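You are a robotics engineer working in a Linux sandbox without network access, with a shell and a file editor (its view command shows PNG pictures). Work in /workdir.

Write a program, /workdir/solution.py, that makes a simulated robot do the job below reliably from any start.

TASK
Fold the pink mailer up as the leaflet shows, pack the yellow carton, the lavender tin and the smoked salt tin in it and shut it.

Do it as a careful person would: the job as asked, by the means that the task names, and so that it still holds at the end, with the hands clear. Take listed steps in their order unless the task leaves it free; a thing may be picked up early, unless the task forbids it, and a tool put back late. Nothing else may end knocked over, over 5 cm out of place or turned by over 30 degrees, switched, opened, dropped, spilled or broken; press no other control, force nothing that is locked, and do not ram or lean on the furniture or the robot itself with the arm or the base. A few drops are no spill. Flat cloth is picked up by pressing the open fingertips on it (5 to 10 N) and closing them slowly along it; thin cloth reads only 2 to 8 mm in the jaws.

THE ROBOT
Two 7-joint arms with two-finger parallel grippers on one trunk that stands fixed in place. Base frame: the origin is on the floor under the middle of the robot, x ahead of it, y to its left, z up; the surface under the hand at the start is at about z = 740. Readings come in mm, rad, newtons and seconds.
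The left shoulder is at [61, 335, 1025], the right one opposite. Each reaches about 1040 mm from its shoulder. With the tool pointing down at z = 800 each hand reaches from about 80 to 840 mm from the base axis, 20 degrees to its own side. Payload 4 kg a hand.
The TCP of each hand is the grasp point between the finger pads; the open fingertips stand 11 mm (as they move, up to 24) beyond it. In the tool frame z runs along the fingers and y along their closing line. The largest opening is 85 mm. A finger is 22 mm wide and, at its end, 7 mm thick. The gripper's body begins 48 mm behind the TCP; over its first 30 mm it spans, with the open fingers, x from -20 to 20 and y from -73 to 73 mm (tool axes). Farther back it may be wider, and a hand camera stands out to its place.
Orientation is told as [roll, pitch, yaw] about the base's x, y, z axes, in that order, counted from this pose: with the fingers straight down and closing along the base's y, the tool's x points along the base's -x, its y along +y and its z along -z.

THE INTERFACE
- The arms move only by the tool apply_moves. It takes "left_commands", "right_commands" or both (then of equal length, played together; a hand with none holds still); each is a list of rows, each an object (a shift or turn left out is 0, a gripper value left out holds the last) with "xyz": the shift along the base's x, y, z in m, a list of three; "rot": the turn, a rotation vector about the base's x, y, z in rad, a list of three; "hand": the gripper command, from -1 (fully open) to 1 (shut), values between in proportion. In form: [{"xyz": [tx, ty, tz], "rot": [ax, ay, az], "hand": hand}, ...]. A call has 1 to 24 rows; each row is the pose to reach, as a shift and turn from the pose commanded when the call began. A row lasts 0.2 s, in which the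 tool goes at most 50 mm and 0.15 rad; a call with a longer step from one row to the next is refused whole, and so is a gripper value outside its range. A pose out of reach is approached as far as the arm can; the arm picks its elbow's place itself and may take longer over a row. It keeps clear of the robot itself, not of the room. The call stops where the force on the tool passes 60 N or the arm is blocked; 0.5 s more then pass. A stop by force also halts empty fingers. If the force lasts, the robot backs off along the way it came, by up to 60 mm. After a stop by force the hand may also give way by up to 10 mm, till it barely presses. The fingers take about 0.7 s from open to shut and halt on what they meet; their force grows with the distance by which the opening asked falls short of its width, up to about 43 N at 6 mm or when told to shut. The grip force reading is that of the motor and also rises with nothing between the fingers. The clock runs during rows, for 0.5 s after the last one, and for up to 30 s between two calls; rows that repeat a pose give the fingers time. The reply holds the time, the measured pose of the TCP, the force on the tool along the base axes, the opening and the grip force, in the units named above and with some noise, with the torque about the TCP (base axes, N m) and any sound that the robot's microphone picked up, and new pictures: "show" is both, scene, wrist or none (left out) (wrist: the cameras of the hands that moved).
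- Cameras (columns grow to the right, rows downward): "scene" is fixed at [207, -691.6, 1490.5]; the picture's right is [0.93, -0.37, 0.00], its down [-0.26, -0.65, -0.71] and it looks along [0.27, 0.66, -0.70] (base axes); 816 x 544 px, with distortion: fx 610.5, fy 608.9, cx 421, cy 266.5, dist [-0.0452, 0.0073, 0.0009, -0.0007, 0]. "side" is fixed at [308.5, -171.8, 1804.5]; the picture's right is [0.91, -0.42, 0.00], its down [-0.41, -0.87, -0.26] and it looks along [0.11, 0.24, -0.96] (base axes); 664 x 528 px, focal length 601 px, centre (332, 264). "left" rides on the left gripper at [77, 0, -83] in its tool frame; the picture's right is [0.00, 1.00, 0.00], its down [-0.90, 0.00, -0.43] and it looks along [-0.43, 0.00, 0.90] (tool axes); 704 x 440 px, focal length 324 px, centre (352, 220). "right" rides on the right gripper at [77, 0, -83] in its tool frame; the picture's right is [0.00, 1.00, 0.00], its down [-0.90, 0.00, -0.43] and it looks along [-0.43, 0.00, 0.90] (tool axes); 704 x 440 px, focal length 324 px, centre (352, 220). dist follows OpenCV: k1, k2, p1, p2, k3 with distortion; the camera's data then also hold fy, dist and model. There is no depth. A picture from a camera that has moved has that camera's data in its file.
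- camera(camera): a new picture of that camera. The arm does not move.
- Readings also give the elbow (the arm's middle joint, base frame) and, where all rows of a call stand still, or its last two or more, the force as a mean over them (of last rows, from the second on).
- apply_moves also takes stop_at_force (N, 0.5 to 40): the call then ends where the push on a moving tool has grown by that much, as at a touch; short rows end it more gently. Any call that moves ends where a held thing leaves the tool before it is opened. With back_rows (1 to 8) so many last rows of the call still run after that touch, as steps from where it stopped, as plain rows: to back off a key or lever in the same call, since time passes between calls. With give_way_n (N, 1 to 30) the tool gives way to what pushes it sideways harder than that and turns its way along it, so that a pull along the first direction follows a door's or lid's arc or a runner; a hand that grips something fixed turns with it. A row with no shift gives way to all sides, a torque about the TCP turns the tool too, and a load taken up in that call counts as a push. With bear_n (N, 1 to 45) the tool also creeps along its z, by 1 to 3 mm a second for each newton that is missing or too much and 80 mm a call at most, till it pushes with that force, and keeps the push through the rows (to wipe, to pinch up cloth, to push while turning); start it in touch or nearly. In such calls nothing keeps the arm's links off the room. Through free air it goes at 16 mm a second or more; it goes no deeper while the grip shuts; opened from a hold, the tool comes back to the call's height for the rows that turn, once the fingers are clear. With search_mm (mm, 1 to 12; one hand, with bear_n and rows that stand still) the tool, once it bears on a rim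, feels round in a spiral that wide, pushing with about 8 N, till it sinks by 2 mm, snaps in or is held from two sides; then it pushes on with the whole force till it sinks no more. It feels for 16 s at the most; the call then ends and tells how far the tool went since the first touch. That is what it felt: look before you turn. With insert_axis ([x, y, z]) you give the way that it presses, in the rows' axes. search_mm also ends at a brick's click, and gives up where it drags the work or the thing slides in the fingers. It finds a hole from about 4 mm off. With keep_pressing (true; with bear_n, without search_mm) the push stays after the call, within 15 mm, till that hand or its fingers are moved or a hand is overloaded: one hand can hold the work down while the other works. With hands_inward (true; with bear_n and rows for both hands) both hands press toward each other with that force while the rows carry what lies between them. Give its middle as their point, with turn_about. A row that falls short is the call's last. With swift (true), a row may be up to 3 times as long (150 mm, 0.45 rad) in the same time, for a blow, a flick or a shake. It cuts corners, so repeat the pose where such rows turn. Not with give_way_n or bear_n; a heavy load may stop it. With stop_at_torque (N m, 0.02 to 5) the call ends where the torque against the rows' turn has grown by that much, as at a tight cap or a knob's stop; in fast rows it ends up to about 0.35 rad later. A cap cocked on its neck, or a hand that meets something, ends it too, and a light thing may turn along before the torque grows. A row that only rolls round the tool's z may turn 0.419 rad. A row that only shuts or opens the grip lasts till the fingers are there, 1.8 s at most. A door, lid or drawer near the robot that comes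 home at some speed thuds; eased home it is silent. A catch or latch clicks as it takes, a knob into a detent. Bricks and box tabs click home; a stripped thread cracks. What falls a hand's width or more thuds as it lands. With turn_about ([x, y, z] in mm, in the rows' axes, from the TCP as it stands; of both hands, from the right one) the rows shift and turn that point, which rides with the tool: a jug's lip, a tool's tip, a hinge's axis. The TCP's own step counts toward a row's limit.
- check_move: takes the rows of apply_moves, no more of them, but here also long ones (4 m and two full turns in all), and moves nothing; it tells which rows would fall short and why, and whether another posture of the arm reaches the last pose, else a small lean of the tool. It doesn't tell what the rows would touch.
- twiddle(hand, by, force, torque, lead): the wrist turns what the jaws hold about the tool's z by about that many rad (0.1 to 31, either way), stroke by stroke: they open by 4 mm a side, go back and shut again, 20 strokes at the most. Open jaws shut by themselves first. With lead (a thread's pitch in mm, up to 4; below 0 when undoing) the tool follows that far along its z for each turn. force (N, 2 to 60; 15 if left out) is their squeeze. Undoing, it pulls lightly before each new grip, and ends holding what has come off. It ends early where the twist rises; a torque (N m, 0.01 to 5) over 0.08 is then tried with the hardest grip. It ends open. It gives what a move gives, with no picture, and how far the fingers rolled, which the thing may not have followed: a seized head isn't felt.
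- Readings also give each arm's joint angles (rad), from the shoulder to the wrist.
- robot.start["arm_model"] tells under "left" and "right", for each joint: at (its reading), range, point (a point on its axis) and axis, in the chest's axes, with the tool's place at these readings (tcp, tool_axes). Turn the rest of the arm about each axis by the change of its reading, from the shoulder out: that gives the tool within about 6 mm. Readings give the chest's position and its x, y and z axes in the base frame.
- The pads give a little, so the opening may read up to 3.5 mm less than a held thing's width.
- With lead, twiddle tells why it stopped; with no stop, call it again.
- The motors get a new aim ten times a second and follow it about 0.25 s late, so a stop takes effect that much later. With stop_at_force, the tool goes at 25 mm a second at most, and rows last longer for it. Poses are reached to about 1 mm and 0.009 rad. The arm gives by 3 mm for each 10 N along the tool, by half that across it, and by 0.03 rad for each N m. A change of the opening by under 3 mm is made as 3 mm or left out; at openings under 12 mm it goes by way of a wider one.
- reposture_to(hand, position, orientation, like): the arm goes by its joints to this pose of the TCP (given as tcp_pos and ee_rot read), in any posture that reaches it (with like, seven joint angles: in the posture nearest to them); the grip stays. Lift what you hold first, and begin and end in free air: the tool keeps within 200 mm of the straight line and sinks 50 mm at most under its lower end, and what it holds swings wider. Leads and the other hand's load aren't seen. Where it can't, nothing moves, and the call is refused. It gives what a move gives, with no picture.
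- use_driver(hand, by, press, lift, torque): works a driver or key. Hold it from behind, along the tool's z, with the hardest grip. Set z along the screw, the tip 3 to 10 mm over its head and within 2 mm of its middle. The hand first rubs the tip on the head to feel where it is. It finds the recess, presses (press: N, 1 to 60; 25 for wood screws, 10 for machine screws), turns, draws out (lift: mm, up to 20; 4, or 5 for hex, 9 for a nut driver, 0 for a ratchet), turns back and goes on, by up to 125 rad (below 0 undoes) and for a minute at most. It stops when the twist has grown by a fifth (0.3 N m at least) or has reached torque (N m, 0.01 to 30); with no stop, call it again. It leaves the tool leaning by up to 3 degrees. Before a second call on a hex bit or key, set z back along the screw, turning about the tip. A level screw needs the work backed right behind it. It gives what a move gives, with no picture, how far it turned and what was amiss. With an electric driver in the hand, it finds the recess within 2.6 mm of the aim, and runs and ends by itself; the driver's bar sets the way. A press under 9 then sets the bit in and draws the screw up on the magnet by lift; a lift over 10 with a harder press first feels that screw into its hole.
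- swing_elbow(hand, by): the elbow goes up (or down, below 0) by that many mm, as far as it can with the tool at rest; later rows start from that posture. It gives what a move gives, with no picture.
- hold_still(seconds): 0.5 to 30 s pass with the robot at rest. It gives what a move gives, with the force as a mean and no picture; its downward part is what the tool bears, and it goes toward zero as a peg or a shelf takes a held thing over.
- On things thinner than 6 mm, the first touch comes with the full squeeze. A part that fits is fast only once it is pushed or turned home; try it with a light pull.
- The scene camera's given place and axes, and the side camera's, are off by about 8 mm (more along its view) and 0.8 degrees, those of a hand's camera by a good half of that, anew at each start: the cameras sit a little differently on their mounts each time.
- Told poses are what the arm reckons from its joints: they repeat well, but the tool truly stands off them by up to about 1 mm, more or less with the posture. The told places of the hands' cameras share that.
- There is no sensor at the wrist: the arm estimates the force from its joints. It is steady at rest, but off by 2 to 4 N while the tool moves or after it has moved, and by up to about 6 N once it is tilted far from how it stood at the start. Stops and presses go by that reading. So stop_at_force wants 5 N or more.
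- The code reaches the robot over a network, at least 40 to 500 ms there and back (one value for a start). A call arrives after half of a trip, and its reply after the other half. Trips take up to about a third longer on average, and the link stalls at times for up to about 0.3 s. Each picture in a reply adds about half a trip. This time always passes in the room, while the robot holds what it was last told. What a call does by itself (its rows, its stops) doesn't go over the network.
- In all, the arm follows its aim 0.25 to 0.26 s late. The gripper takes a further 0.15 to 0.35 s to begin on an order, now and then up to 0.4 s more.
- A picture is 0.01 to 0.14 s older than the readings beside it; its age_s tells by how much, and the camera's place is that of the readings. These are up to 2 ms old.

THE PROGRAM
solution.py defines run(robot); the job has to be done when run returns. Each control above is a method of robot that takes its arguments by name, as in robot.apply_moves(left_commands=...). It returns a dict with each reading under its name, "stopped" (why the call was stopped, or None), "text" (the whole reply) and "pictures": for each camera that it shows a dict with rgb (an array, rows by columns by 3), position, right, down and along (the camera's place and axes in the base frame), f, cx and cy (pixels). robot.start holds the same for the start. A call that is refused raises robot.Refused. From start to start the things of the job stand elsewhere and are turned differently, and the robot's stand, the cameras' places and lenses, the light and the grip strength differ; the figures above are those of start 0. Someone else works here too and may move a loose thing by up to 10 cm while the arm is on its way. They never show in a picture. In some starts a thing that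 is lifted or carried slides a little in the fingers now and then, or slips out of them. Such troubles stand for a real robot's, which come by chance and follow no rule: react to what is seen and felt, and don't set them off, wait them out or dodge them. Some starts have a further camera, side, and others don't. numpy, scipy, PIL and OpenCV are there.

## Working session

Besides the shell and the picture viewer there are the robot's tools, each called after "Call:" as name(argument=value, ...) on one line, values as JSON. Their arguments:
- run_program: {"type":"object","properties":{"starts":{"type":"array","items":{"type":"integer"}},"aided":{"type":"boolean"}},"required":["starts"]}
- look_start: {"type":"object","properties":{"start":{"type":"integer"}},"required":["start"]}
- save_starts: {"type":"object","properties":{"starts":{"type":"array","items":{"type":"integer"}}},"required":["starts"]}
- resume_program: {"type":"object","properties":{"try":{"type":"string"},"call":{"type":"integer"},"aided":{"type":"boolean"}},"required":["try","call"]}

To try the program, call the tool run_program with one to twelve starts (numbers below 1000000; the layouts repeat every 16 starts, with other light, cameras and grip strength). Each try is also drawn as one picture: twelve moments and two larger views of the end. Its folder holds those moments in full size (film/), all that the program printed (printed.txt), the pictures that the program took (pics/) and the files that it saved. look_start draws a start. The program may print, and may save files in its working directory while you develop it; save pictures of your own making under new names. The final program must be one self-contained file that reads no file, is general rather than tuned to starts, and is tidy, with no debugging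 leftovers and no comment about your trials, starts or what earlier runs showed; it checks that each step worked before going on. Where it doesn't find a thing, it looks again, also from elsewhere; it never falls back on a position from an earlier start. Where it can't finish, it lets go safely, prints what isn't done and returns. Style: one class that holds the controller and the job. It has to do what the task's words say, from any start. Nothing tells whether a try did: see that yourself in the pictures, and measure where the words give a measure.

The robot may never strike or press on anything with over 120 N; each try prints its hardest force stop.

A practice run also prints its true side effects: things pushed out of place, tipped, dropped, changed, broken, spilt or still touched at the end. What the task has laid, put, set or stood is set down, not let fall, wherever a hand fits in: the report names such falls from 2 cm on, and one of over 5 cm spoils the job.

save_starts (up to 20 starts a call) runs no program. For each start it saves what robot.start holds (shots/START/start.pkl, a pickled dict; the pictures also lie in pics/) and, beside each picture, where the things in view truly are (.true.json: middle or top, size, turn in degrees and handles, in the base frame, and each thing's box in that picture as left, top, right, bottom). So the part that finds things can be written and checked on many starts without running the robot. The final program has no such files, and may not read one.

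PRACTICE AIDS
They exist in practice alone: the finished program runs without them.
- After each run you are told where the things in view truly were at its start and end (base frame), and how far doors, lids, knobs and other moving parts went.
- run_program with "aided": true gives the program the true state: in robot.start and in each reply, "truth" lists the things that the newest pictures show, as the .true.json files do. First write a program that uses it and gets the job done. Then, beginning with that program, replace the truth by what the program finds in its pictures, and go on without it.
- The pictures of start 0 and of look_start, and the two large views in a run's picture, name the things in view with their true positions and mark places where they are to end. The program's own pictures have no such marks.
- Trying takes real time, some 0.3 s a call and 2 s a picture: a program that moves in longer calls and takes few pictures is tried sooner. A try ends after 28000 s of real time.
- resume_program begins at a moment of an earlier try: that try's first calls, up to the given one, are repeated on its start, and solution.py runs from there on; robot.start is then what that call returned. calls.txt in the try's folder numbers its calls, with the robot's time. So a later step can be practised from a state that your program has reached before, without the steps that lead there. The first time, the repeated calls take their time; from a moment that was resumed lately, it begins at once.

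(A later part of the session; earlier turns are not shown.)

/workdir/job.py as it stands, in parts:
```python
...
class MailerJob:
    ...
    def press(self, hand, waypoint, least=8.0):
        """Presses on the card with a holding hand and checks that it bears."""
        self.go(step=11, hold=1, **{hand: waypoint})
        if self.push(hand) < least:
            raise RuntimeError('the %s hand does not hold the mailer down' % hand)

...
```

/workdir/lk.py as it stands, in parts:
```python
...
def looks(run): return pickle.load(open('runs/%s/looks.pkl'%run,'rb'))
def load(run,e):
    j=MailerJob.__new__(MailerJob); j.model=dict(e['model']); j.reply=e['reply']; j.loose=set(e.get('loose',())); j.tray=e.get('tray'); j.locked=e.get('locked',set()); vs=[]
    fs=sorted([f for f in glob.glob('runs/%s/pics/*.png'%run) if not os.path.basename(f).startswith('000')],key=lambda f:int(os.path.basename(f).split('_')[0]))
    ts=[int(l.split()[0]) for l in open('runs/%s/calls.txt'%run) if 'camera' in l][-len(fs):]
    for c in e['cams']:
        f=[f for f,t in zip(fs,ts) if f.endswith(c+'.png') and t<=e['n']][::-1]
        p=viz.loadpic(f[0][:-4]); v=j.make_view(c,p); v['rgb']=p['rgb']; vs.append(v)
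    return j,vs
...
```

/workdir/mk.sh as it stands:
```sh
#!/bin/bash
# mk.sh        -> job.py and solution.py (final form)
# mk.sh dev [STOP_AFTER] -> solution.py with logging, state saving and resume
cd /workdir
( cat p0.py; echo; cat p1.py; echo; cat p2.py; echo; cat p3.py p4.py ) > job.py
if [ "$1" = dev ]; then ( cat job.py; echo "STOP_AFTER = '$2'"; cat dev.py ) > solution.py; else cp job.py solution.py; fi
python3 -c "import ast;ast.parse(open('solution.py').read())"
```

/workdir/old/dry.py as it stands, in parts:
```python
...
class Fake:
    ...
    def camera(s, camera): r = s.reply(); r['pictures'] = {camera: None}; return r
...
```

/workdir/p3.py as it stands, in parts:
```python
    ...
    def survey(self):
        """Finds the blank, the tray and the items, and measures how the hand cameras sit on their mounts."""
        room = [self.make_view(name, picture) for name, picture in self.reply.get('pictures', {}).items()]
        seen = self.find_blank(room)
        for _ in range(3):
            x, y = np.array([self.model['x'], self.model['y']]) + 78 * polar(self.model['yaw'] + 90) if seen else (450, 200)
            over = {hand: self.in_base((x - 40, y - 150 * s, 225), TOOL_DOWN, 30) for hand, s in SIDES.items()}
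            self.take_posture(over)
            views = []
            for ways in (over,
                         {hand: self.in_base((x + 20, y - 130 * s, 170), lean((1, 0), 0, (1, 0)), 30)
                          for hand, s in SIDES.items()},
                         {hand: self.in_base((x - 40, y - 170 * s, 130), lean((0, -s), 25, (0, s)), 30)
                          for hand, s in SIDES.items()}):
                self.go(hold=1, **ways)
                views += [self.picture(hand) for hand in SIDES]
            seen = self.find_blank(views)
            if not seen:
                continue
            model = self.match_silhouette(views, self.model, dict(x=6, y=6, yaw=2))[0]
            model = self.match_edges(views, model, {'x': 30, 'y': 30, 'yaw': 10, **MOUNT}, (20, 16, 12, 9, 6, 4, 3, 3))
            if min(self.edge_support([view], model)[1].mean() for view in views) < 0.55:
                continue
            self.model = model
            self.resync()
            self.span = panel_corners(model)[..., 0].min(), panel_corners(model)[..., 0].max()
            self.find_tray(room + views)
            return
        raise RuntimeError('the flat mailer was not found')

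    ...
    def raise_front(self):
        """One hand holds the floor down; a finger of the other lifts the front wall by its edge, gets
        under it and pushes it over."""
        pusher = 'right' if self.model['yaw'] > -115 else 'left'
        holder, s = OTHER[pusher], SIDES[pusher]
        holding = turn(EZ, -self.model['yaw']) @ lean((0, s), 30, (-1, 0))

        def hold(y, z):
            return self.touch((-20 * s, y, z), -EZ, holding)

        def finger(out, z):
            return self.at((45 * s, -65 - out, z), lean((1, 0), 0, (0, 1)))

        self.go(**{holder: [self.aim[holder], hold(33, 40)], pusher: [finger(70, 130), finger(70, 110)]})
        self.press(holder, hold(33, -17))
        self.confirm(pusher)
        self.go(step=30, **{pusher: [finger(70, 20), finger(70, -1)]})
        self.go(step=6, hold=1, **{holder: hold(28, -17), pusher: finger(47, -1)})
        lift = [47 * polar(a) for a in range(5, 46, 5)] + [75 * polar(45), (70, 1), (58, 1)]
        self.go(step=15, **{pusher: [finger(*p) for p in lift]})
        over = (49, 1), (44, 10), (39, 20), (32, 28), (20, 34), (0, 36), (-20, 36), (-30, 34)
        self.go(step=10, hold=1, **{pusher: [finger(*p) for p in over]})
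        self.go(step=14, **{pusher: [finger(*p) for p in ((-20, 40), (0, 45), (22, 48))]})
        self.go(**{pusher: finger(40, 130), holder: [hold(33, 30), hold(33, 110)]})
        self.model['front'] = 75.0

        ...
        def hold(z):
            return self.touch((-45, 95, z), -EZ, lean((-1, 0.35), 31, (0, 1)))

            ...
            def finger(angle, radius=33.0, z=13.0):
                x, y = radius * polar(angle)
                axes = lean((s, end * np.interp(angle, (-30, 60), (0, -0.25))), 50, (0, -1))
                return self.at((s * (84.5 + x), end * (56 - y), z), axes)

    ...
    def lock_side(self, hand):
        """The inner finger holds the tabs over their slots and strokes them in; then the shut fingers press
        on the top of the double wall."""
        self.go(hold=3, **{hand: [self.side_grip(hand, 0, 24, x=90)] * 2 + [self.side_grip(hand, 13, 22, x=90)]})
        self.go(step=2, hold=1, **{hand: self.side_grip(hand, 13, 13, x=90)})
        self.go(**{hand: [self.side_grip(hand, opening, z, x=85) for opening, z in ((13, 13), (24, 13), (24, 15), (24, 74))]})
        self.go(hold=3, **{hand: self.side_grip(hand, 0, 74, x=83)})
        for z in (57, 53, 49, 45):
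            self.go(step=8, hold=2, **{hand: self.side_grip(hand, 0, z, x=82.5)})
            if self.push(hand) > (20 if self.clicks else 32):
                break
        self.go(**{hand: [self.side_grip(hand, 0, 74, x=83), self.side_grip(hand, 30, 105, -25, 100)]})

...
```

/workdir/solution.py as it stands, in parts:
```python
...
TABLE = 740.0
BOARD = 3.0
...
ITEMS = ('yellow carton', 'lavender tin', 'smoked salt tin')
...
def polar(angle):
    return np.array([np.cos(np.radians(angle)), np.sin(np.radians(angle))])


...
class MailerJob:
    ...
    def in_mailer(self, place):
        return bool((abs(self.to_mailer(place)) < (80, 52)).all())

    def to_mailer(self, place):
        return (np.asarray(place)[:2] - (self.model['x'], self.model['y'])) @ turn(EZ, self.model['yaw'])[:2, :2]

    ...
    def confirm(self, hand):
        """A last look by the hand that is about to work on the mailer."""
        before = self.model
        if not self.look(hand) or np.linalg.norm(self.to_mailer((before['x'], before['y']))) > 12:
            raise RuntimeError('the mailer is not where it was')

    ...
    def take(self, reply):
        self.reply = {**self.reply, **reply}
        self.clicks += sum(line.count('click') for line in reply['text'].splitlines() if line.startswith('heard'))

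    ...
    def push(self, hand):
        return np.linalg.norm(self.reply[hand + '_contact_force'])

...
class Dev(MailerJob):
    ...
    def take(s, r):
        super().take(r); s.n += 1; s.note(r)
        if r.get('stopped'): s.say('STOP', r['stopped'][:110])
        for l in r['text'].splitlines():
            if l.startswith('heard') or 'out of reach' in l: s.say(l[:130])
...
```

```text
truly, at the start (base frame, mm): pink mailer middle [455.0, 150.0, 741.0], turned -110.0 degrees; yellow carton middle [416.0, -212.0, 755.0], turned -107.0 degrees; pink mailer inside top [459.0, 149.0, 743.0], turned -110.0 degrees; lavender tin middle [569.0, -259.0, 756.0], turned -107.0 degrees; smoked salt tin middle [493.0, -235.0, 756.0], turned -107.0 degrees; orange prep tray middle [491.0, -235.0, 745.0], turned -107.0 degrees; pink mailer back wall middle [534.0, 121.0, 741.0], turned to -0.0 degrees (shut 90.0, open 0.0); pink mailer left back ear middle [570.0, 223.0, 741.0], turned to 0.0 degrees (shut 90.0, open 0.0); pink mailer lid middle [612.0, 92.0, 741.0], turned to -0.0 degrees (shut 90.0, open 0.0); pink mailer right back ear middle [495.0, 19.0, 741.0], turned to 0.0 degrees (shut 90.0, open 0.0); pink mailer left outer wall middle [496.0, 262.0, 741.0], turned to -0.0 degrees (shut 90.0, open 0.0); pink mailer left lid wing middle [647.0, 185.0, 741.0], turned to 0.0 degrees (shut 90.0, open 0.0); pink mailer right lid wing middle [578.0, -1.0, 741.0], turned to 0.0 degrees (shut 90.0, open 0.0); pink mailer right outer wall middle [413.0, 39.0, 741.0], turned to -0.0 degrees (shut 90.0, open 0.0); pink mailer front wall middle [376.0, 179.0, 741.0], turned to 0.0 degrees (shut 90.0, open 0.0); pink mailer left wall top middle [508.0, 294.0, 741.0],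 turned to 0.0 degrees (shut 90.0, open 0.0)
truly, at the end (base frame, mm): pink mailer middle [423.0, 230.0, 741.0], turned -91.0 degrees; yellow carton middle [400.0, 230.0, 754.0], turned -91.0 degrees; pink mailer inside top [427.0, 230.0, 743.0], turned -91.0 degrees; lavender tin middle [447.0, 275.0, 755.0], turned -109.0 degrees; smoked salt tin middle [447.0, 210.0, 755.0], turned -108.0 degrees; pink mailer right wall top middle [422.0, 145.0, 803.0], turned to 90.2 degrees (shut 90.0, open 0.0); pink mailer left wall top middle [424.0, 315.0, 802.0], turned to 92.7 degrees (shut 90.0, open 0.0); pink mailer left outer wall middle [424.0, 319.0, 772.0], turned to 89.6 degrees (shut 90.0, open 0.0); pink mailer right outer wall middle [422.0, 142.0, 772.0], turned to 89.5 degrees (shut 90.0, open 0.0); pink mailer left lid wing middle [425.0, 307.0, 778.0], turned to 89.2 degrees (shut 90.0, open 0.0); pink mailer right lid wing middle [423.0, 153.0, 778.0], turned to 89.7 degrees (shut 90.0, open 0.0); pink mailer left front ear middle [394.0, 316.0, 771.0], turned to 89.5 degrees (shut 90.0, open 0.0); pink mailer right front ear middle [392.0, 145.0, 771.0], turned to 89.5 degrees (shut 90.0, open 0.0); pink mailer right inner wall middle [422.0, 149.0, 773.0], turned to 89.2 degrees (shut 90.0, open 0.0); pink mailer left inner wall middle [424.0, 312.0, 772.0], turned to 86.6 degrees (shut 90.0, open 0.0); pink mailer right back ear middle [452.0, 145.0, 770.0], turned to 89.5 degrees (shut 90.0, open 0.0)
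truly, parts that move: pink mailer back wall turns from 90 (shut) to 0 (open) degrees: -0 at the start, -0.1 to 163.7 on the way, 91.2 at the end; pink mailer left back ear turns from 90 (shut) to 0 (open) degrees: 0 at the start, -78.8 to 157.7 on the way, 89.5 at the end; pink mailer lid turns from 90 (shut) to 0 (open) degrees: -0 at the start, -2.7 to 91.3 on the way, 91.3 at the end; pink mailer right back ear turns from 90 (shut) to 0 (open) degrees: 0 at the start, -78.8 to 171.7 on the way, 89.5 at the end; pink mailer left outer wall turns from 90 (shut) to 0 (open) degrees: -0 at the start, -0 to 90.4 on the way, 89.6 at the end; pink mailer left lid wing turns from 90 (shut) to 0 (open) degrees: 0 at the start, 0 to 164.1 on the way, 89.2 at the end; pink mailer right lid wing turns from 90 (shut) to 0 (open) degrees: 0 at the start, -0.3 to 165 on the way, 89.7 at the end; pink mailer right outer wall turns from 90 (shut) to 0 (open) degrees: -0 at the start, -0 to 90.5 on the way, 89.5 at the end
The mailer is folded, packed and shut.

start 59: the program ran to its end; ended at 510 s after 262 calls; force stops 0; side effects: none; picture: runs/052_start59/film.png
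truly, at the start (base frame, mm): pink mailer middle [399.0, 277.0, 741.0], turned -89.0 degrees; yellow carton middle [667.0, -112.0, 755.0], turned 92.0 degrees; pink mailer inside top [403.0, 277.0, 743.0], turned -89.0 degrees; lavender tin middle [507.0, -118.0, 756.0], turned 92.0 degrees; smoked salt tin middle [587.0, -115.0, 756.0], turned 92.0 degrees; pink mailer left lid wing middle [566.0, 377.0, 741.0], turned to 0.0 degrees (shut 90.0, open 0.0); pink mailer left back ear middle [481.0, 386.0, 741.0], turned to 0.0 degrees (shut 90.0, open 0.0); pink mailer lid middle [566.0, 278.0, 741.0], turned to -0.0 degrees (shut 90.0, open 0.0); pink mailer left outer wall middle [398.0, 396.0, 741.0], turned to -0.0 degrees (shut 90.0, open 0.0); pink mailer back wall middle [484.0, 277.0, 741.0], turned to -0.0 degrees (shut 90.0, open 0.0); pink mailer left wall top middle [398.0, 429.0, 741.0], turned to 0.0 degrees (shut 90.0, open 0.0); orange prep tray middle [589.0, -115.0, 745.0], turned 92.0 degrees; pink mailer left inner wall middle [397.0, 463.0, 741.0], turned to 0.0 degrees (shut 90.0, open 0.0); pink mailer tuck flap middle [646.0, 279.0, 741.0], turned to -0.0 degrees (shut 90.0, open 0.0); mailer leaflet middle [784.0, 327.0, 873.0], turned -78.0 degrees; pink mailer left front ear middle [315.0, 385.0, 741.0], turned to -0.0 degrees (shut 90.0, open 0.0)
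truly, at the end (base frame, mm): pink mailer middle [424.0, 230.0, 741.0], turned -90.0 degrees; yellow carton middle [401.0, 231.0, 754.0], turned 90.0 degrees; pink mailer inside top [428.0, 230.0, 743.0], turned -90.0 degrees; lavender tin middle [447.0, 276.0, 755.0], turned 93.0 degrees; smoked salt tin middle [447.0, 211.0, 755.0], turned 91.0 degrees; pink mailer right wall top middle [424.0, 145.0, 803.0], turned to 83.1 degrees (shut 90.0, open 0.0); pink mailer left wall top middle [425.0, 315.0, 802.0], turned to 92.3 degrees (shut 90.0, open 0.0); pink mailer right outer wall middle [424.0, 141.0, 772.0], turned to 89.6 degrees (shut 90.0, open 0.0); pink mailer left outer wall middle [425.0, 319.0, 772.0], turned to 89.6 degrees (shut 90.0, open 0.0); pink mailer left lid wing middle [426.0, 307.0, 778.0], turned to 89.0 degrees (shut 90.0, open 0.0); pink mailer right lid wing middle [425.0, 153.0, 778.0], turned to 90.8 degrees (shut 90.0, open 0.0); pink mailer right inner wall middle [424.0, 149.0, 773.0], turned to 96.2 degrees (shut 90.0, open 0.0); pink mailer left front ear middle [394.0, 315.0, 771.0], turned to 89.5 degrees (shut 90.0, open 0.0); pink mailer right front ear middle [394.0, 145.0, 771.0], turned to 89.5 degrees (shut 90.0, open 0.0); pink mailer left inner wall middle [425.0, 311.0, 772.0], turned to 87.0 degrees (shut 90.0, open 0.0); pink mailer right back ear middle [454.0, 145.0, 770.0], turned to 89.5 degrees (shut 90.0, open 0.0)
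truly, parts that move: pink mailer left lid wing turns from 90 (shut) to 0 (open) degrees: 0 at the start, 0 to 164.1 on the way, 89 at the end; pink mailer left back ear turns from 90 (shut) to 0 (open) degrees: 0 at the start, -78.8 to 155.5 on the way, 89.5 at the end; pink mailer lid turns from 90 (shut) to 0 (open) degrees: -0 at the start, -2 to 91.3 on the way, 91.3 at the end; pink mailer left outer wall turns from 90 (shut) to 0 (open) degrees: -0 at the start, -0.1 to 90.4 on the way, 89.6 at the end; pink mailer back wall turns from 90 (shut) to 0 (open) degrees: -0 at the start, -0.1 to 163.7 on the way, 91.2 at the end; pink mailer left wall top turns from 90 (shut) to 0 (open) degrees: 0 at the start, -0.7 to 98.7 on the way, 92.3 at the end; pink mailer left inner wall turns from 90 (shut) to 0 (open) degrees: 0 at the start, 0 to 109.2 on the way, 87 at the end; pink mailer tuck flap turns from 90 (shut) to 0 (open) degrees: -0 at the start, -0 to 124.1 on the way, 88.3 at the end
The mailer is folded, packed and shut.

start 63: the program ran to its end; ended at 653 s after 266 calls; force stops 0; side effects: none; picture: runs/052_start63/film.png
truly, at the start (base frame, mm): pink mailer middle [440.0, 183.0, 741.0], turned -78.0 degrees; yellow carton middle [488.0, -305.0, 755.0], turned 7.0 degrees; pink mailer inside top [444.0, 184.0, 743.0], turned -78.0 degrees; lavender tin middle [468.0, -146.0, 756.0], turned 7.0 degrees; smoked salt tin middle [478.0, -225.0, 756.0], turned 7.0 degrees; orange prep tray middle [478.0, -227.0, 745.0], turned 7.0 degrees; pink mailer right outer wall middle [465.0, 67.0, 741.0], turned to -0.0 degrees (shut 90.0, open 0.0); pink mailer front wall middle [358.0, 166.0, 741.0], turned to 0.0 degrees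 (shut 90.0, open 0.0); pink mailer right front ear middle [381.0, 59.0, 741.0], turned to -0.0 degrees (shut 90.0, open 0.0); pink mailer back wall middle [523.0, 201.0, 741.0], turned to -0.0 degrees (shut 90.0, open 0.0); pink mailer right wall top middle [472.0, 34.0, 741.0], turned to 0.0 degrees (shut 90.0, open 0.0); pink mailer right back ear middle [544.0, 94.0, 741.0], turned to 0.0 degrees (shut 90.0, open 0.0); pink mailer right inner wall middle [479.0, 1.0, 741.0], turned to 0.0 degrees (shut 90.0, open 0.0); pink mailer left outer wall middle [415.0, 299.0, 741.0], turned to -0.0 degrees (shut 90.0, open 0.0); pink mailer left front ear middle [336.0, 272.0, 741.0], turned to -0.0 degrees (shut 90.0, open 0.0); pink mailer left back ear middle [499.0, 307.0, 741.0], turned to 0.0 degrees (shut 90.0, open 0.0)
truly, at the end (base frame, mm): pink mailer middle [426.0, 231.0, 741.0], turned -90.0 degrees; yellow carton middle [403.0, 231.0, 754.0], turned 89.0 degrees; pink mailer inside top [430.0, 231.0, 743.0], turned -90.0 degrees; lavender tin middle [446.0, 275.0, 755.0], turned 9.0 degrees; smoked salt tin middle [447.0, 211.0, 755.0], turned 7.0 degrees; pink mailer right wall top middle [426.0, 145.0, 803.0], turned to 90.2 degrees (shut 90.0, open 0.0); pink mailer left wall top middle [426.0, 316.0, 803.0], turned to 89.5 degrees (shut 90.0, open 0.0); pink mailer right outer wall middle [426.0, 142.0, 772.0], turned to 89.5 degrees (shut 90.0, open 0.0); pink mailer right lid wing middle [427.0, 153.0, 778.0], turned to 89.0 degrees (shut 90.0, open 0.0); pink mailer left outer wall middle [426.0, 319.0, 772.0], turned to 89.5 degrees (shut 90.0, open 0.0); pink mailer left lid wing middle [427.0, 308.0, 778.0], turned to 89.5 degrees (shut 90.0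, open 0.0); pink mailer right inner wall middle [426.0, 149.0, 773.0], turned to 89.2 degrees (shut 90.0, open 0.0); pink mailer left front ear middle [395.0, 316.0, 771.0], turned to 89.5 degrees (shut 90.0, open 0.0); pink mailer left inner wall middle [426.0, 312.0, 773.0], turned to 89.8 degrees (shut 90.0, open 0.0); pink mailer right back ear middle [456.0, 145.0, 770.0], turned to 89.5 degrees (shut 90.0, open 0.0); pink mailer left back ear middle [456.0, 316.0, 770.0], turned to 89.5 degrees (shut 90.0, open 0.0)
truly, parts that move: pink mailer right outer wall turns from 90 (shut) to 0 (open) degrees: -0 at the start, -0.1 to 90.4 on the way, 89.5 at the end; pink mailer front wall turns from 90 (shut) to 0 (open) degrees: 0 at the start, 0 to 160.6 on the way, 89.2 at the end; pink mailer right front ear turns from 90 (shut) to 0 (open) degrees: -0 at the start, -71.3 to 154.2 on the way, 89.5 at the end; pink mailer back wall turns from 90 (shut) to 0 (open) degrees: -0 at the start, -0.1 to 163.7 on the way, 91.2 at the end; pink mailer right wall top turns from 90 (shut) to 0 (open) degrees: 0 at the start, -0.6 to 98.3 on the way, 90.2 at the end; pink mailer right back ear turns from 90 (shut) to 0 (open) degrees: 0 at the start, -78.8 to 168.9 on the way, 89.5 at the end; pink mailer right inner wall turns from 90 (shut) to 0 (open) degrees: 0 at the start, 0 to 109.7 on the way, 89.2 at the end; pink mailer left outer wall turns from 90 (shut) to 0 (open) degrees: -0 at the start, -0 to 90.4 on the way, 89.5 at the end
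The mailer is folded, packed and shut.

start 47: the program ran to its end; ended at 549 s after 263 calls; force stops 0; side effects: none; picture: runs/052_start47/film.png
truly, at the start (base frame, mm): pink mailer middle [440.0, 183.0, 741.0], turned -78.0 degrees; yellow carton middle [488.0, -304.0, 755.0], turned 7.0 degrees; pink mailer inside top [444.0, 184.0, 743.0], turned -78.0 degrees; lavender tin middle [468.0, -146.0, 756.0], turned 7.0 degrees; smoked salt tin middle [478.0, -225.0, 756.0], turned 7.0 degrees; orange prep tray middle [478.0, -227.0, 745.0], turned 7.0 degrees; pink mailer right outer wall middle [465.0, 67.0, 741.0], turned to -0.0 degrees (shut 90.0, open 0.0); pink mailer front wall middle [358.0, 166.0, 741.0], turned to 0.0 degrees (shut 90.0, open 0.0); pink mailer right front ear middle [381.0, 60.0, 741.0], turned to -0.0 degrees (shut 90.0, open 0.0); pink mailer back wall middle [523.0, 201.0, 741.0], turned to -0.0 degrees (shut 90.0, open 0.0); pink mailer right wall top middle [472.0, 34.0, 741.0], turned to 0.0 degrees (shut 90.0, open 0.0); pink mailer right back ear middle [544.0, 94.0, 741.0], turned to 0.0 degrees (shut 90.0, open 0.0); pink mailer right inner wall middle [479.0, 1.0, 741.0], turned to 0.0 degrees (shut 90.0, open 0.0); pink mailer left outer wall middle [415.0, 300.0, 741.0], turned to -0.0 degrees (shut 90.0, open 0.0); pink mailer left front ear middle [336.0, 272.0, 741.0], turned to -0.0 degrees (shut 90.0, open 0.0); pink mailer left back ear middle [499.0, 307.0, 741.0], turned to 0.0 degrees (shut 90.0, open 0.0)
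truly, at the end (base frame, mm): pink mailer middle [424.0, 233.0, 741.0], turned -90.0 degrees; yellow carton middle [401.0, 233.0, 754.0], turned 90.0 degrees; pink mailer inside top [428.0, 233.0, 743.0], turned -90.0 degrees; smoked salt tin middle [446.0, 216.0, 755.0], turned 7.0 degrees; pink mailer right wall top middle [424.0, 148.0, 803.0], turned to 89.8 degrees (shut 90.0, open 0.0); pink mailer left wall top middle [425.0, 318.0, 803.0], turned to 87.8 degrees (shut 90.0, open 0.0); pink mailer right outer wall middle [424.0, 144.0, 772.0], turned to 89.5 degrees (shut 90.0, open 0.0); pink mailer right lid wing middle [425.0, 155.0, 778.0], turned to 89.0 degrees (shut 90.0, open 0.0); pink mailer left outer wall middle [425.0, 321.0, 772.0], turned to 89.5 degrees (shut 90.0, open 0.0); pink mailer left lid wing middle [426.0, 310.0, 778.0], turned to 89.0 degrees (shut 90.0, open 0.0); pink mailer right front ear middle [394.0, 148.0, 771.0], turned to 89.5 degrees (shut 90.0, open 0.0); pink mailer right inner wall middle [424.0, 151.0, 773.0], turned to 89.6 degrees (shut 90.0, open 0.0); pink mailer left front ear middle [394.0, 318.0, 771.0], turned to 89.5 degrees (shut 90.0, open 0.0); pink mailer left inner wall middle [425.0, 314.0, 773.0], turned to 91.5 degrees (shut 90.0, open 0.0); pink mailer right back ear middle [454.0, 148.0, 770.0], turned to 89.5 degrees (shut 90.0, open 0.0); pink mailer left back ear middle [454.0, 318.0, 770.0], turned to 89.5 degrees (shut 90.0, open 0.0)
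truly, parts that move: pink mailer right outer wall turns from 90 (shut) to 0 (open) degrees: -0 at the start, -0 to 90.4 on the way, 89.5 at the end; pink mailer front wall turns from 90 (shut) to 0 (open) degrees: 0 at the start, 0 to 159.8 on the way, 89.2 at the end; pink mailer right front ear turns from 90 (shut) to 0 (open) degrees: -0 at the start, -68.5 to 159.2 on the way, 89.5 at the end; pink mailer back wall turns from 90 (shut) to 0 (open) degrees: -0 at the start, -0.1 to 163.6 on the way, 91.2 at the end; pink mailer right wall top turns from 90 (shut) to 0 (open) degrees: 0 at the start, -0.6 to 99 on the way, 89.8 at the end; pink mailer right back ear turns from 90 (shut) to 0 (open) degrees: 0 at the start, -78.8 to 172 on the way, 89.5 at the end; pink mailer right inner wall turns from 90 (shut) to 0 (open) degrees: 0 at the start, 0 to 109.1 on the way, 89.6 at the end; pink mailer left outer wall turns from 90 (shut) to 0 (open) degrees: -0 at the start, -0.1 to 90.4 on the way, 89.5 at the end
The mailer is folded, packed and shut.
```

```bash
cd /workdir
grep SPOT runs/052_start53/log.txt | grep carton | tail -1 | cut -c1-160;  grep SPOT runs/052_start47/log.txt | grep lavender | tail -1| cut -c1-160
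echo; sed -n 2,8p runs/052_start56/log.txt | cut -c1-200
echo; for s in 52 59 49; do awk '/===== folding the right wall/,/===== folding the left wall/' runs/052_start$s/log.txt | sed -n 14,24p | sed 's/go L.* R /R /' | cut -c1-100; echo; done
awk '/===== packing the smoked/,/===== folding the left wing/' runs/052_start54/log.txt | sed 's/go L.* R /R /' | cut -c1-150 | sed -n 6,24p
```

```text
[172 339s] SPOT yellow carton True [401.9 230.9  89. ] ([401.0, 231.0, 754.0], 89.0, 0)
[198 407s] SPOT lavender tin True [444.7 279.2  20.1] ([445.0, 279.0, 755.0], 9.0, 0)

[6 26s]   go L [-120.2  131.2  169.5] F[-0.2  0.1 -0.1] o29.5 R [130.7  63.2 168.9] F[-0.1  0.2  1.8] o30.0
[9 30s]   go L [-175.1   83.2  129.4] F[ 0.2  0.9 -0.5] o29.5 R [153.3  -5.4 129.7] F[-2.  -0.1  2. ] o30.0
[11 30s] survey x=339 y=150 yaw=-75 {'yellow carton': array([ 308., -184.,   20.]), 'lavender tin': array([ 348., -332.,    0.]), 'smoked salt tin': array([ 328., -256.,    0.])} (np.float64(202.09746
[11 30s] ===== raising the front wall
[12 36s]   go L [-16.2  32.8  42.3] F[-1.9  1.3  0.2] o0.0 R [  45.4 -134.3  109.4] F[0.  0.8 2.5] o0.0
[13 38s]   go L [-16.4  32.8   3. ] F[-10.   -0.1  53.4] o0.0 R [  45.3 -134.9  109.6] F[0.3 0.7 2.6] o0.0
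[14 38s] LOOK r sup 0.84 cpu 0.0 x=339 y=149 yaw=-75

[116 290s]   R [ 76.6 -13.4  19.3] F[-0.4 -0.9  2. ] o30.0
[117 292s]   R [ 85.5 -13.   24.9] F[ 1.2 -1.2 -0.5] o9.2
[118 294s]   R [ 88.8 -13.   22.9] F[-1.4 -0.7  1.1] o13.7
[119 296s]   R [ 89.  -12.5  15.9] F[-2.3  0.1  4.2] o13.7
[120 298s]   R [ 85.  -13.5  74.5] F[0.  0.7 0.6] o24.4
[121 300s]   R [ 83.5 -13.1  74. ] F[-0.2  0.2  0.7] o0.0
[122 302s] heard: click, click
[122 302s]   R [ 82.3 -13.1  65.5] F[ 1.8 -1.8 13. ] o0.0
[123 303s]   R [ 82.2 -13.   65.4] F[ 3.4 -3.3 17.6] o0.0
[124 304s]   R [ 81.7 -13.   64.7] F[ 3.9 -3.4 22.6] o0.0
[125 306s]   R [100.7 -25.3 105. ] F[-1.6  1.9  1.1] o30.0

[114 252s]   R [ 76.2 -13.2  19.3] F[-0.1 -1.5  0.1] o30.4
[115 255s]   R [ 85.2 -13.5  24.5] F[-0.5 -1.2 -1.3] o9.3
[116 257s]   R [ 88.6 -13.   23.1] F[-1.5 -1.3 -0.2] o13.9
[117 258s] heard: click, click
[117 258s]   R [ 88.4 -12.4  14.8] F[-2.  -0.3  2.8] o13.9
[118 260s]   R [ 85.4 -13.1  73.6] F[ 1.2 -0.6 -1. ] o24.1
[119 262s]   R [ 84.2 -13.4  73.4] F[ 1.9 -0.4 -1.5] o0.0
[120 263s]   R [ 82.3 -12.5  65. ] F[ 4.  -2.  13.9] o0.0
[121 265s]   R [ 82.2 -12.5  64.9] F[ 6.1 -3.2 19.5] o0.0
[122 266s]   R [100.3 -25.1 104.9] F[ 2.1 -1.9 -0.7] o29.9
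[123 268s]   R [100.3 -25.  104.8] F[ 2.1 -1.8 -0.5] o29.9

[114 241s]   R [ 75.6 -13.3  19.6] F[-1.1  1.   0.9] o30.5
[115 243s]   R [ 85.5 -13.1  24.8] F[-0.5 -0.1 -0.8] o9.2
[116 245s]   R [ 88.8 -13.7  23. ] F[-1.9  0.2  0.2] o14.0
[117 247s] heard: click, click
[117 247s]   R [ 88.6 -13.   14.6] F[-2.2 -0.5  1.9] o14.0
[118 249s]   R [ 85.1 -12.9  74.5] F[-0.   0.9 -0.8] o24.1
[119 250s]   R [ 83.4 -12.8  74.2] F[-0.1  1.3 -0.1] o0.0
[120 252s]   R [ 81.9 -12.8  65.4] F[ 1.6  0.5 12.9] o0.0
[121 253s]   R [ 81.7 -12.9  64.6] F[ 3.2  0.3 18.8] o0.0
[122 254s]   R [ 81.6 -12.9  64.1] F[ 4.4 -1.5 23.5] o0.0
[123 256s]   R [100.8 -25.4 105.3] F[1.3 0.6 0.3] o30.0

[203 385s]   R [287.4 256.1  38.3] F[-1.5  0.3 -0.2] o63.2
[204 386s]   R [286.8 256.2  16.8] F[-1.2 -1.7 -0.3] o63.2
[205 388s]   R [287.1 256.4  17.3] F[-0.9 -1.6 -1.2] o46.7
[206 389s]   R [288.  256.5  51.2] F[-0.8 -0.8 -1.1] o46.7
[207 391s] STOP stopped in row 5 (right hand): the held thing left the tool; the commanded pose is now the measured one
[207 391s]   R [275.9 138.3  51.2] F[-1.  -1.   0.1] o40.5
[208 393s]   R [275.5 138.1  51. ] F[-0.5 -1.6 -0.9] o40.5
[209 396s]   R [276.4 111.9 241.9] F[-1.5 -1.   0.6] o56.4
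[210 399s]   R [150.4 -14.2 250.4] F[ 0.3 -1.1 -1. ] o30.5
[211 401s]   R [150.5 -15.5 149.9] F[ 0.9 -0.8 -1. ] o30.5
[213 401s] LOOK lr sup 0.91 cpu 0.0 x=425 y=257 yaw=-90 front=90 back=90 lfe=90 lbe=90 lo=90 lt=90 li=90 rfe=90 rbe=90 ro=90 rt=90 ri=90
[214 401s] SPOT smoked salt tin False [555.5 -18.4   0. ] ([683.0, -42.0, 756.0], 60.0, 0)
[215 403s]   R [376.4 131.  250.5] F[ 1.4 -0.3 -0.2] o62.1
[220 407s]   R [296.2 258.9 110.3] F[-1.4 -1.2  0.1] o62.1
[221 407s] SPOT smoked salt tin True [683.5 -41.6  20.1] ([683.0, -42.0, 756.0], 60.0, 0)
[222 408s]   R [298.5 258.4  42.5] F[-1.1  0.5 -0.2] o62.1
[223 408s] SPOT smoked salt tin True [683.8 -41.   20.2] ([683.0, -42.0, 756.0], 60.0, 0)
[224 409s]   R [298.4 258.6  37.8] F[-0.9 -0.6  0. ] o62.1
[225 410s]   R [298.4 259.   16.5] F[-0.5 -0.5 -0.4] o62.1
```

```bash
cd /workdir && for d in runs/052_start* runs/049_start*; do echo -n "${d:5} "; awk '/===== raising the front wall/,/===== raising the back wall/' $d/log.txt | grep " go " | sed -n 2p | cut -c1-140; done
```

```text
052_start47 [13 27s]   go L [-16.8  32.7   3.4] F[-5.7 -8.  45.4] o0.0 R [  45.3 -134.7  109.8] F[-0.3  0.6  2. ] o0.0
052_start48 [13 28s]   go L [-16.7  30.7   3.2] F[-7.9  0.1 48.3] o0.0 R [  45.2 -135.   110.4] F[-3.2  0.1  2. ] o0.0
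052_start49 [13 24s]   go L [-16.2  32.2   3.2] F[-9.7 -7.5 45.9] o0.0 R [  44.4 -135.5  110.3] F[-0.1  1.  -0.1] o0.0
052_start50 [13 37s]   go L [ -44.8 -135.5  110.1] F[-0.7 -0.3  0.9] o0.0 R [14.8 30.6  3.8] F[ 8.   5.4 27.8] o0.0
052_start51 [13 26s]   go L [-16.6  32.6   3.3] F[-7.6 -3.9 45.4] o0.0 R [  44.8 -135.5  110.1] F[ 0.8 -0.3  0.9] o0.0
052_start52 [13 33s]   go L [-18.   29.3   3.4] F[-6.4  3.3 48.3] o0.0 R [  44.6 -134.8  110.1] F[-1.5 -0.   0.9] o0.0
052_start53 [13 24s]   go L [-17.8  30.4   3.6] F[-9.4 -0.2 41.7] o0.0 R [  45.7 -136.2  110.2] F[ 0.4 -1.2  0.4] o0.0
052_start54 [13 37s]   go L [-16.8  31.3   2.9] F[-5.9 -9.5 41.2] o0.0 R [  44.7 -135.9  110.3] F[-1.7 -0.5  1. ] o0.0
052_start56 [13 38s]   go L [-16.4  32.8   3. ] F[-10.   -0.1  53.4] o0.0 R [  45.3 -134.9  109.6] F[0.3 0.7 2.6] o0.0
052_start58 [14 32s]   go L [-16.9  34.5   3.4] F[ -4.4 -10.   41.6] o0.0 R [  44.8 -135.4  109.5] F[ 0.3  2.1 -1.6] o0.0
052_start59 [13 37s]   go L [-15.5  33.1   3.2] F[-4.9 -7.3 47.6] o0.0 R [  44.8 -135.7  109.9] F[ 2.9 -1.2  0.5] o0.0
052_start63 [13 30s]   go L [-16.8  31.5   3.2] F[-4.7 -6.5 45.1] o0.0 R [  45.7 -135.5  109.7] F[ 0.2 -0.2  0.3] o0.0
049_start36 [13 23s]   go L [-18.2  29.1   2.9] F[-8.8  3.6 44.4] o0.0 R [  44.4 -134.9  110. ] F[-0.   0.1  0.7] o0.0
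049_start38 [13 38s]   go L [-16.   31.8   3.3] F[-4.9 -4.7 41.9] o0.0 R [  45.  -135.4  109.7] F[-0.  -0.4  1.6] o0.0
049_start39 [13 29s]   go L [-16.2  33.    4.2] F[-6.4 -9.6 42.3] o0.0 R [  45.2 -135.6  110.4] F[-0.   1.3  0.5] o0.0
049_start44 [13 28s]   go L [-16.8  31.7   3.3] F[-7.9 -4.5 52.6] o0.0 R [  44.9 -135.7  110.1] F[-1.5  0.  -0.7] o0.0
049_start45 [13 40s]   go L [-16.6  31.7   3. ] F[-6.7 -3.3 43.5] o0.0 R [  44.1 -136.2  109.7] F[ 0.  -1.1  0.1] o0.0
049_start46 [13 36s]   go L [ -44.4 -134.9  110.2] F[-0.2  1.  -1.6] o0.0 R [17.6 28.6  3. ] F[ 6.4  4.1 24.2] o0.0
```

```bash
cd /workdir && cat > fs.py <<'E'
"""per step: spread over runs of the highest force per hand, and of the end angles"""
import sys,re,glob,numpy as np,collections
D=collections.defaultdict(list); A=collections.defaultdict(list)
for d in sum([glob.glob('runs/%s_start*'%a) for a in sys.argv[1:]],[]):
    step=None; cur={}
    for l in open(d+'/log.txt'):
        if '=====' in l: step=l.split('===== ')[1].strip(); cur={'L':0,'R':0}; D[step].append((d,cur))
        elif '  go ' in l and step:
            for h,f in zip('LR',re.findall(r'F\[([^\]]*)\]',l)): cur[h]=max(cur[h],np.linalg.norm([float(x) for x in f.split()]))
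        elif 'DONE' in l:
            for k,v,t in re.findall(r' (\w+)=(-?\d+)(?:\((-?\d+)\))?',l): A[step,k].append(int(t or v))
for s,v in D.items():
    print('%-32s'%s,*['%s %2.0f %2.0f %2.0f'%(h,*np.percentile([c[h] for _,c in v],[0,50,100])) for h in 'LR'],' ',*['%s %d..%d'%(k,min(a),max(a)) for (t,k),a in A.items() if t==s and len(a)>len(v)/2])
E
python3 fs.py 052 049 048
```

```text
raising the front wall           L 16 46 56 R 15 23 33  
raising the back wall            L 32 37 44 R  5  7 11  
setting the back wall            L 36 41 44 R 25 31 34  
setting the front wall           L 33 36 41 R  4 30 38  
folding the right ears           L 28 32 37 R  2  4  8   back 82..87 rfe 85..88 rbe 90..96
folding the left ears            L  2  4  7 R 11 18 20   lfe 86..88 lbe 84..89
folding the right wall           L  3  4 11 R 14 24 35   ro 90..90 rt 83..93 ri 86..96
folding the left wall            L 20 27 39 R  2  4  6   lo 90..90 lt 88..94 li 86..92
packing the yellow carton        L  1  2  5 R  2  3 11  
packing the lavender tin         L  1  2  5 R  2  3  4  
making room for the second tin   L  1  2  6 R  1  3  5  
packing the smoked salt tin      L  1  2  4 R  2  3  5  
folding the left wing            L  1  3  8 R  2  3  5   lw 87..96
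folding the tuck flap            L  3  5  7 R  2  4  6   tuck 63..66
folding the right wing           L 17 21 26 R  2  4  7   rw 88..96
shutting the lid                 L 16 21 25 R  7 10 12   lid 91..91 tuck 88..88
```

```bash
cd /workdir && n=0; for d in runs/04[4-9]_start* runs/052_start*; do [ -f $d/log.txt ] || continue; grep -q "packing the yellow" $d/log.txt && n=$((n+1)); awk '/===== packing the yellow/,/===== folding the left wing/' $d/log.txt | grep -A7 "STOP" | grep -E "STOP|SPOT" | cut -c1-150 | sed "s|^|${d:5} |"; done; echo $n; grep -h SPOT runs/0*/log.txt | grep -v ", 0)$" | grep -v None | cut -c1-150 | head; python3 - <<'E'
import glob,pickle,numpy as np
for f in sorted(glob.glob('runs/0*/looks.pkl')):
    last={}
    for e in pickle.load(open(f,'rb')):
        if 'item' in e and e['true']:
            c=np.array(e['true']['centre'][:2]); n=e['item']
            if n in last and 4<np.linalg.norm(c-last[n])<110 and np.linalg.norm(c-(e['model']['x'],e['model']['y']))>90: print(f[5:-10],e['n'],n,'moved',np.round(c-last[n]))
            last[n]=c
E
```

```text
045_start15 [183 376s] STOP stopped in row 10 (right hand): the held thing left the tool; the commanded pose is now the measured one
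045_start15 [190 386s] SPOT lavender tin True [399.2  45.6  19.9] ([400.0, 45.0, 752.0], -21.0, 0)
048_start22 [230 470s] STOP stopped in row 1 (left hand): the arm was blocked (forearm on something outside); the commanded pose is now th
052_start54 [207 391s] STOP stopped in row 5 (right hand): the held thing left the tool; the commanded pose is now the measured one
052_start54 [214 401s] SPOT smoked salt tin False [555.5 -18.4   0. ] ([683.0, -42.0, 756.0], 60.0, 0)
33
045_start15 174 lavender tin moved [-24. -18.]
046_start28 193 smoked salt tin moved [-39.  52.]
046_start30 151 yellow carton moved [25. 18.]
047_start19 172 lavender tin moved [ 8. 29.]
049_start39 160 yellow carton moved [29.  8.]
049_start46 176 lavender tin moved [-27. -15.]
052_start48 202 smoked salt tin moved [16. 72.]
052_start54 214 smoked salt tin moved [  1. -12.]
052_start56 187 lavender tin moved [-29.   1.]
```

View /workdir/runs/052_start54/film.png

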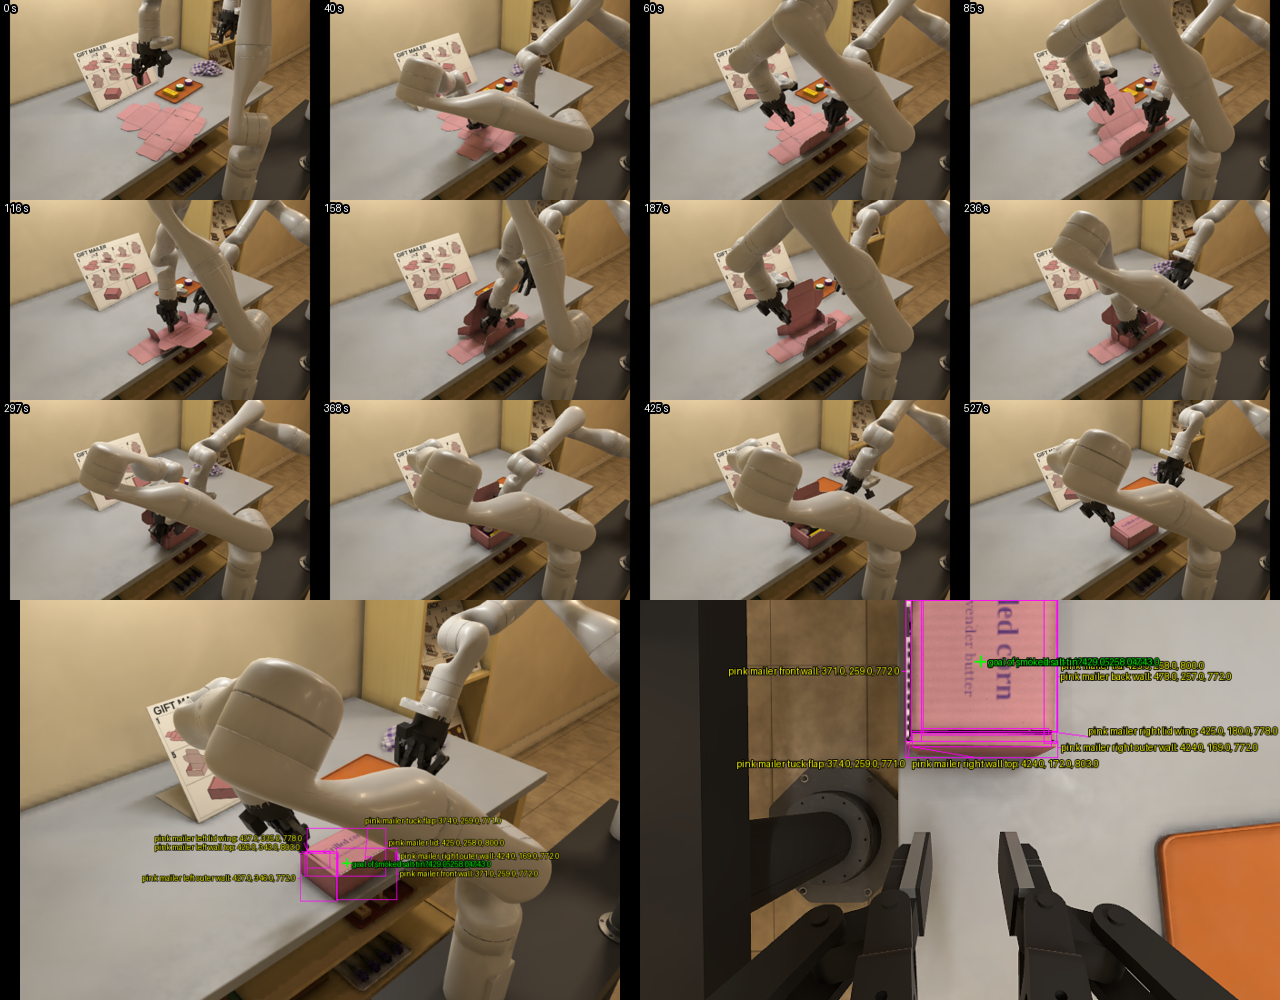

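```bash
cd /workdir && python3 - <<'E'
p=open('p3.py').read()
p=p.replace('''        self.press(holder, hold(33, -17))
        self.confirm(pusher)
        self.go(step=30, **{pusher: [finger(70, 20), finger(70, -1)]})
        self.go(step=6, hold=1, **{holder: hold(28, -17), pusher: finger(47, -1)})
''','''        self.press(holder, hold(33, BOARD - 12))
        low = BOARD - 12 * np.clip(36 / self.push(holder), 1, 1.7)
        self.confirm(pusher)
        self.go(step=30, **{holder: hold(33, low), pusher: [finger(70, 20), finger(70, -1)]})
        self.go(step=6, hold=1, **{holder: hold(28, low), pusher: finger(47, -1)})
''')
p=p.replace("if self.push(hand) > (20 if self.clicks else 32):","if self.push(hand) > 30:")
p=p.replace('''        for _ in range(3):
            x, y = np.array([self.model['x'], self.model['y']]) + 78 * polar(self.model['yaw'] + 90) if seen else (450, 200)
''','''        for x, y in ((450, 200), (450, -100), (550, 50)):
            if seen:
                x, y = (self.model['x'], self.model['y']) + 78 * polar(self.model['yaw'] + 90)
''')
open('p3.py','w').write(p)
E
cat > drop.py <<'E'
import os
DROPS = {64: (1, 1.0), 65: (2, 1.0), 66: (0, 1.0), 67: (2, 0.45), 68: (0, 0.45), 69: (1, 0.4), 70: (2, 0.7), 71: (0, 0.7)}
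class Drop(Dev):
    dropped = False
    def go(s, step=45.0, hold=0, feel=None, **ways):
        k, f = DROPS[int(os.getcwd().split('start')[-1])]; w = ways.get('right')
        if not s.dropped and s.load and s.load[0] == ITEMS[k] and step == 35 and len(w) == 2 and s.in_mailer(w[1][0]):
            s.dropped = True; p = w[0][0] + f * (w[1][0] - w[0][0]); a, o = w[0][1:]
            super().go(step=35, hold=1, right=[w[0], (p, a, o)]); load, s.load = s.load, None
            super().go(hold=4, right=(p, a, min(o + 20, 85))); super().go(hold=3, right=(p, a, o)); s.load = load
            s.take(s.robot.camera(camera='left')); t = s.T[ITEMS[k]]; print('dropped', ITEMS[k], s.to_mailer(t['centre']), t['centre'][2] - TABLE, t['yaw'], t['tilt'])
            raise RuntimeError('dropped')
        super().go(step, hold, feel, **ways)
def run(robot): Drop(robot).run()
E
./mk.sh dev; echo >> solution.py; cat drop.py >> solution.py; python3 -c "import ast;ast.parse(open('solution.py').read())"
```

```text
(no output)
```

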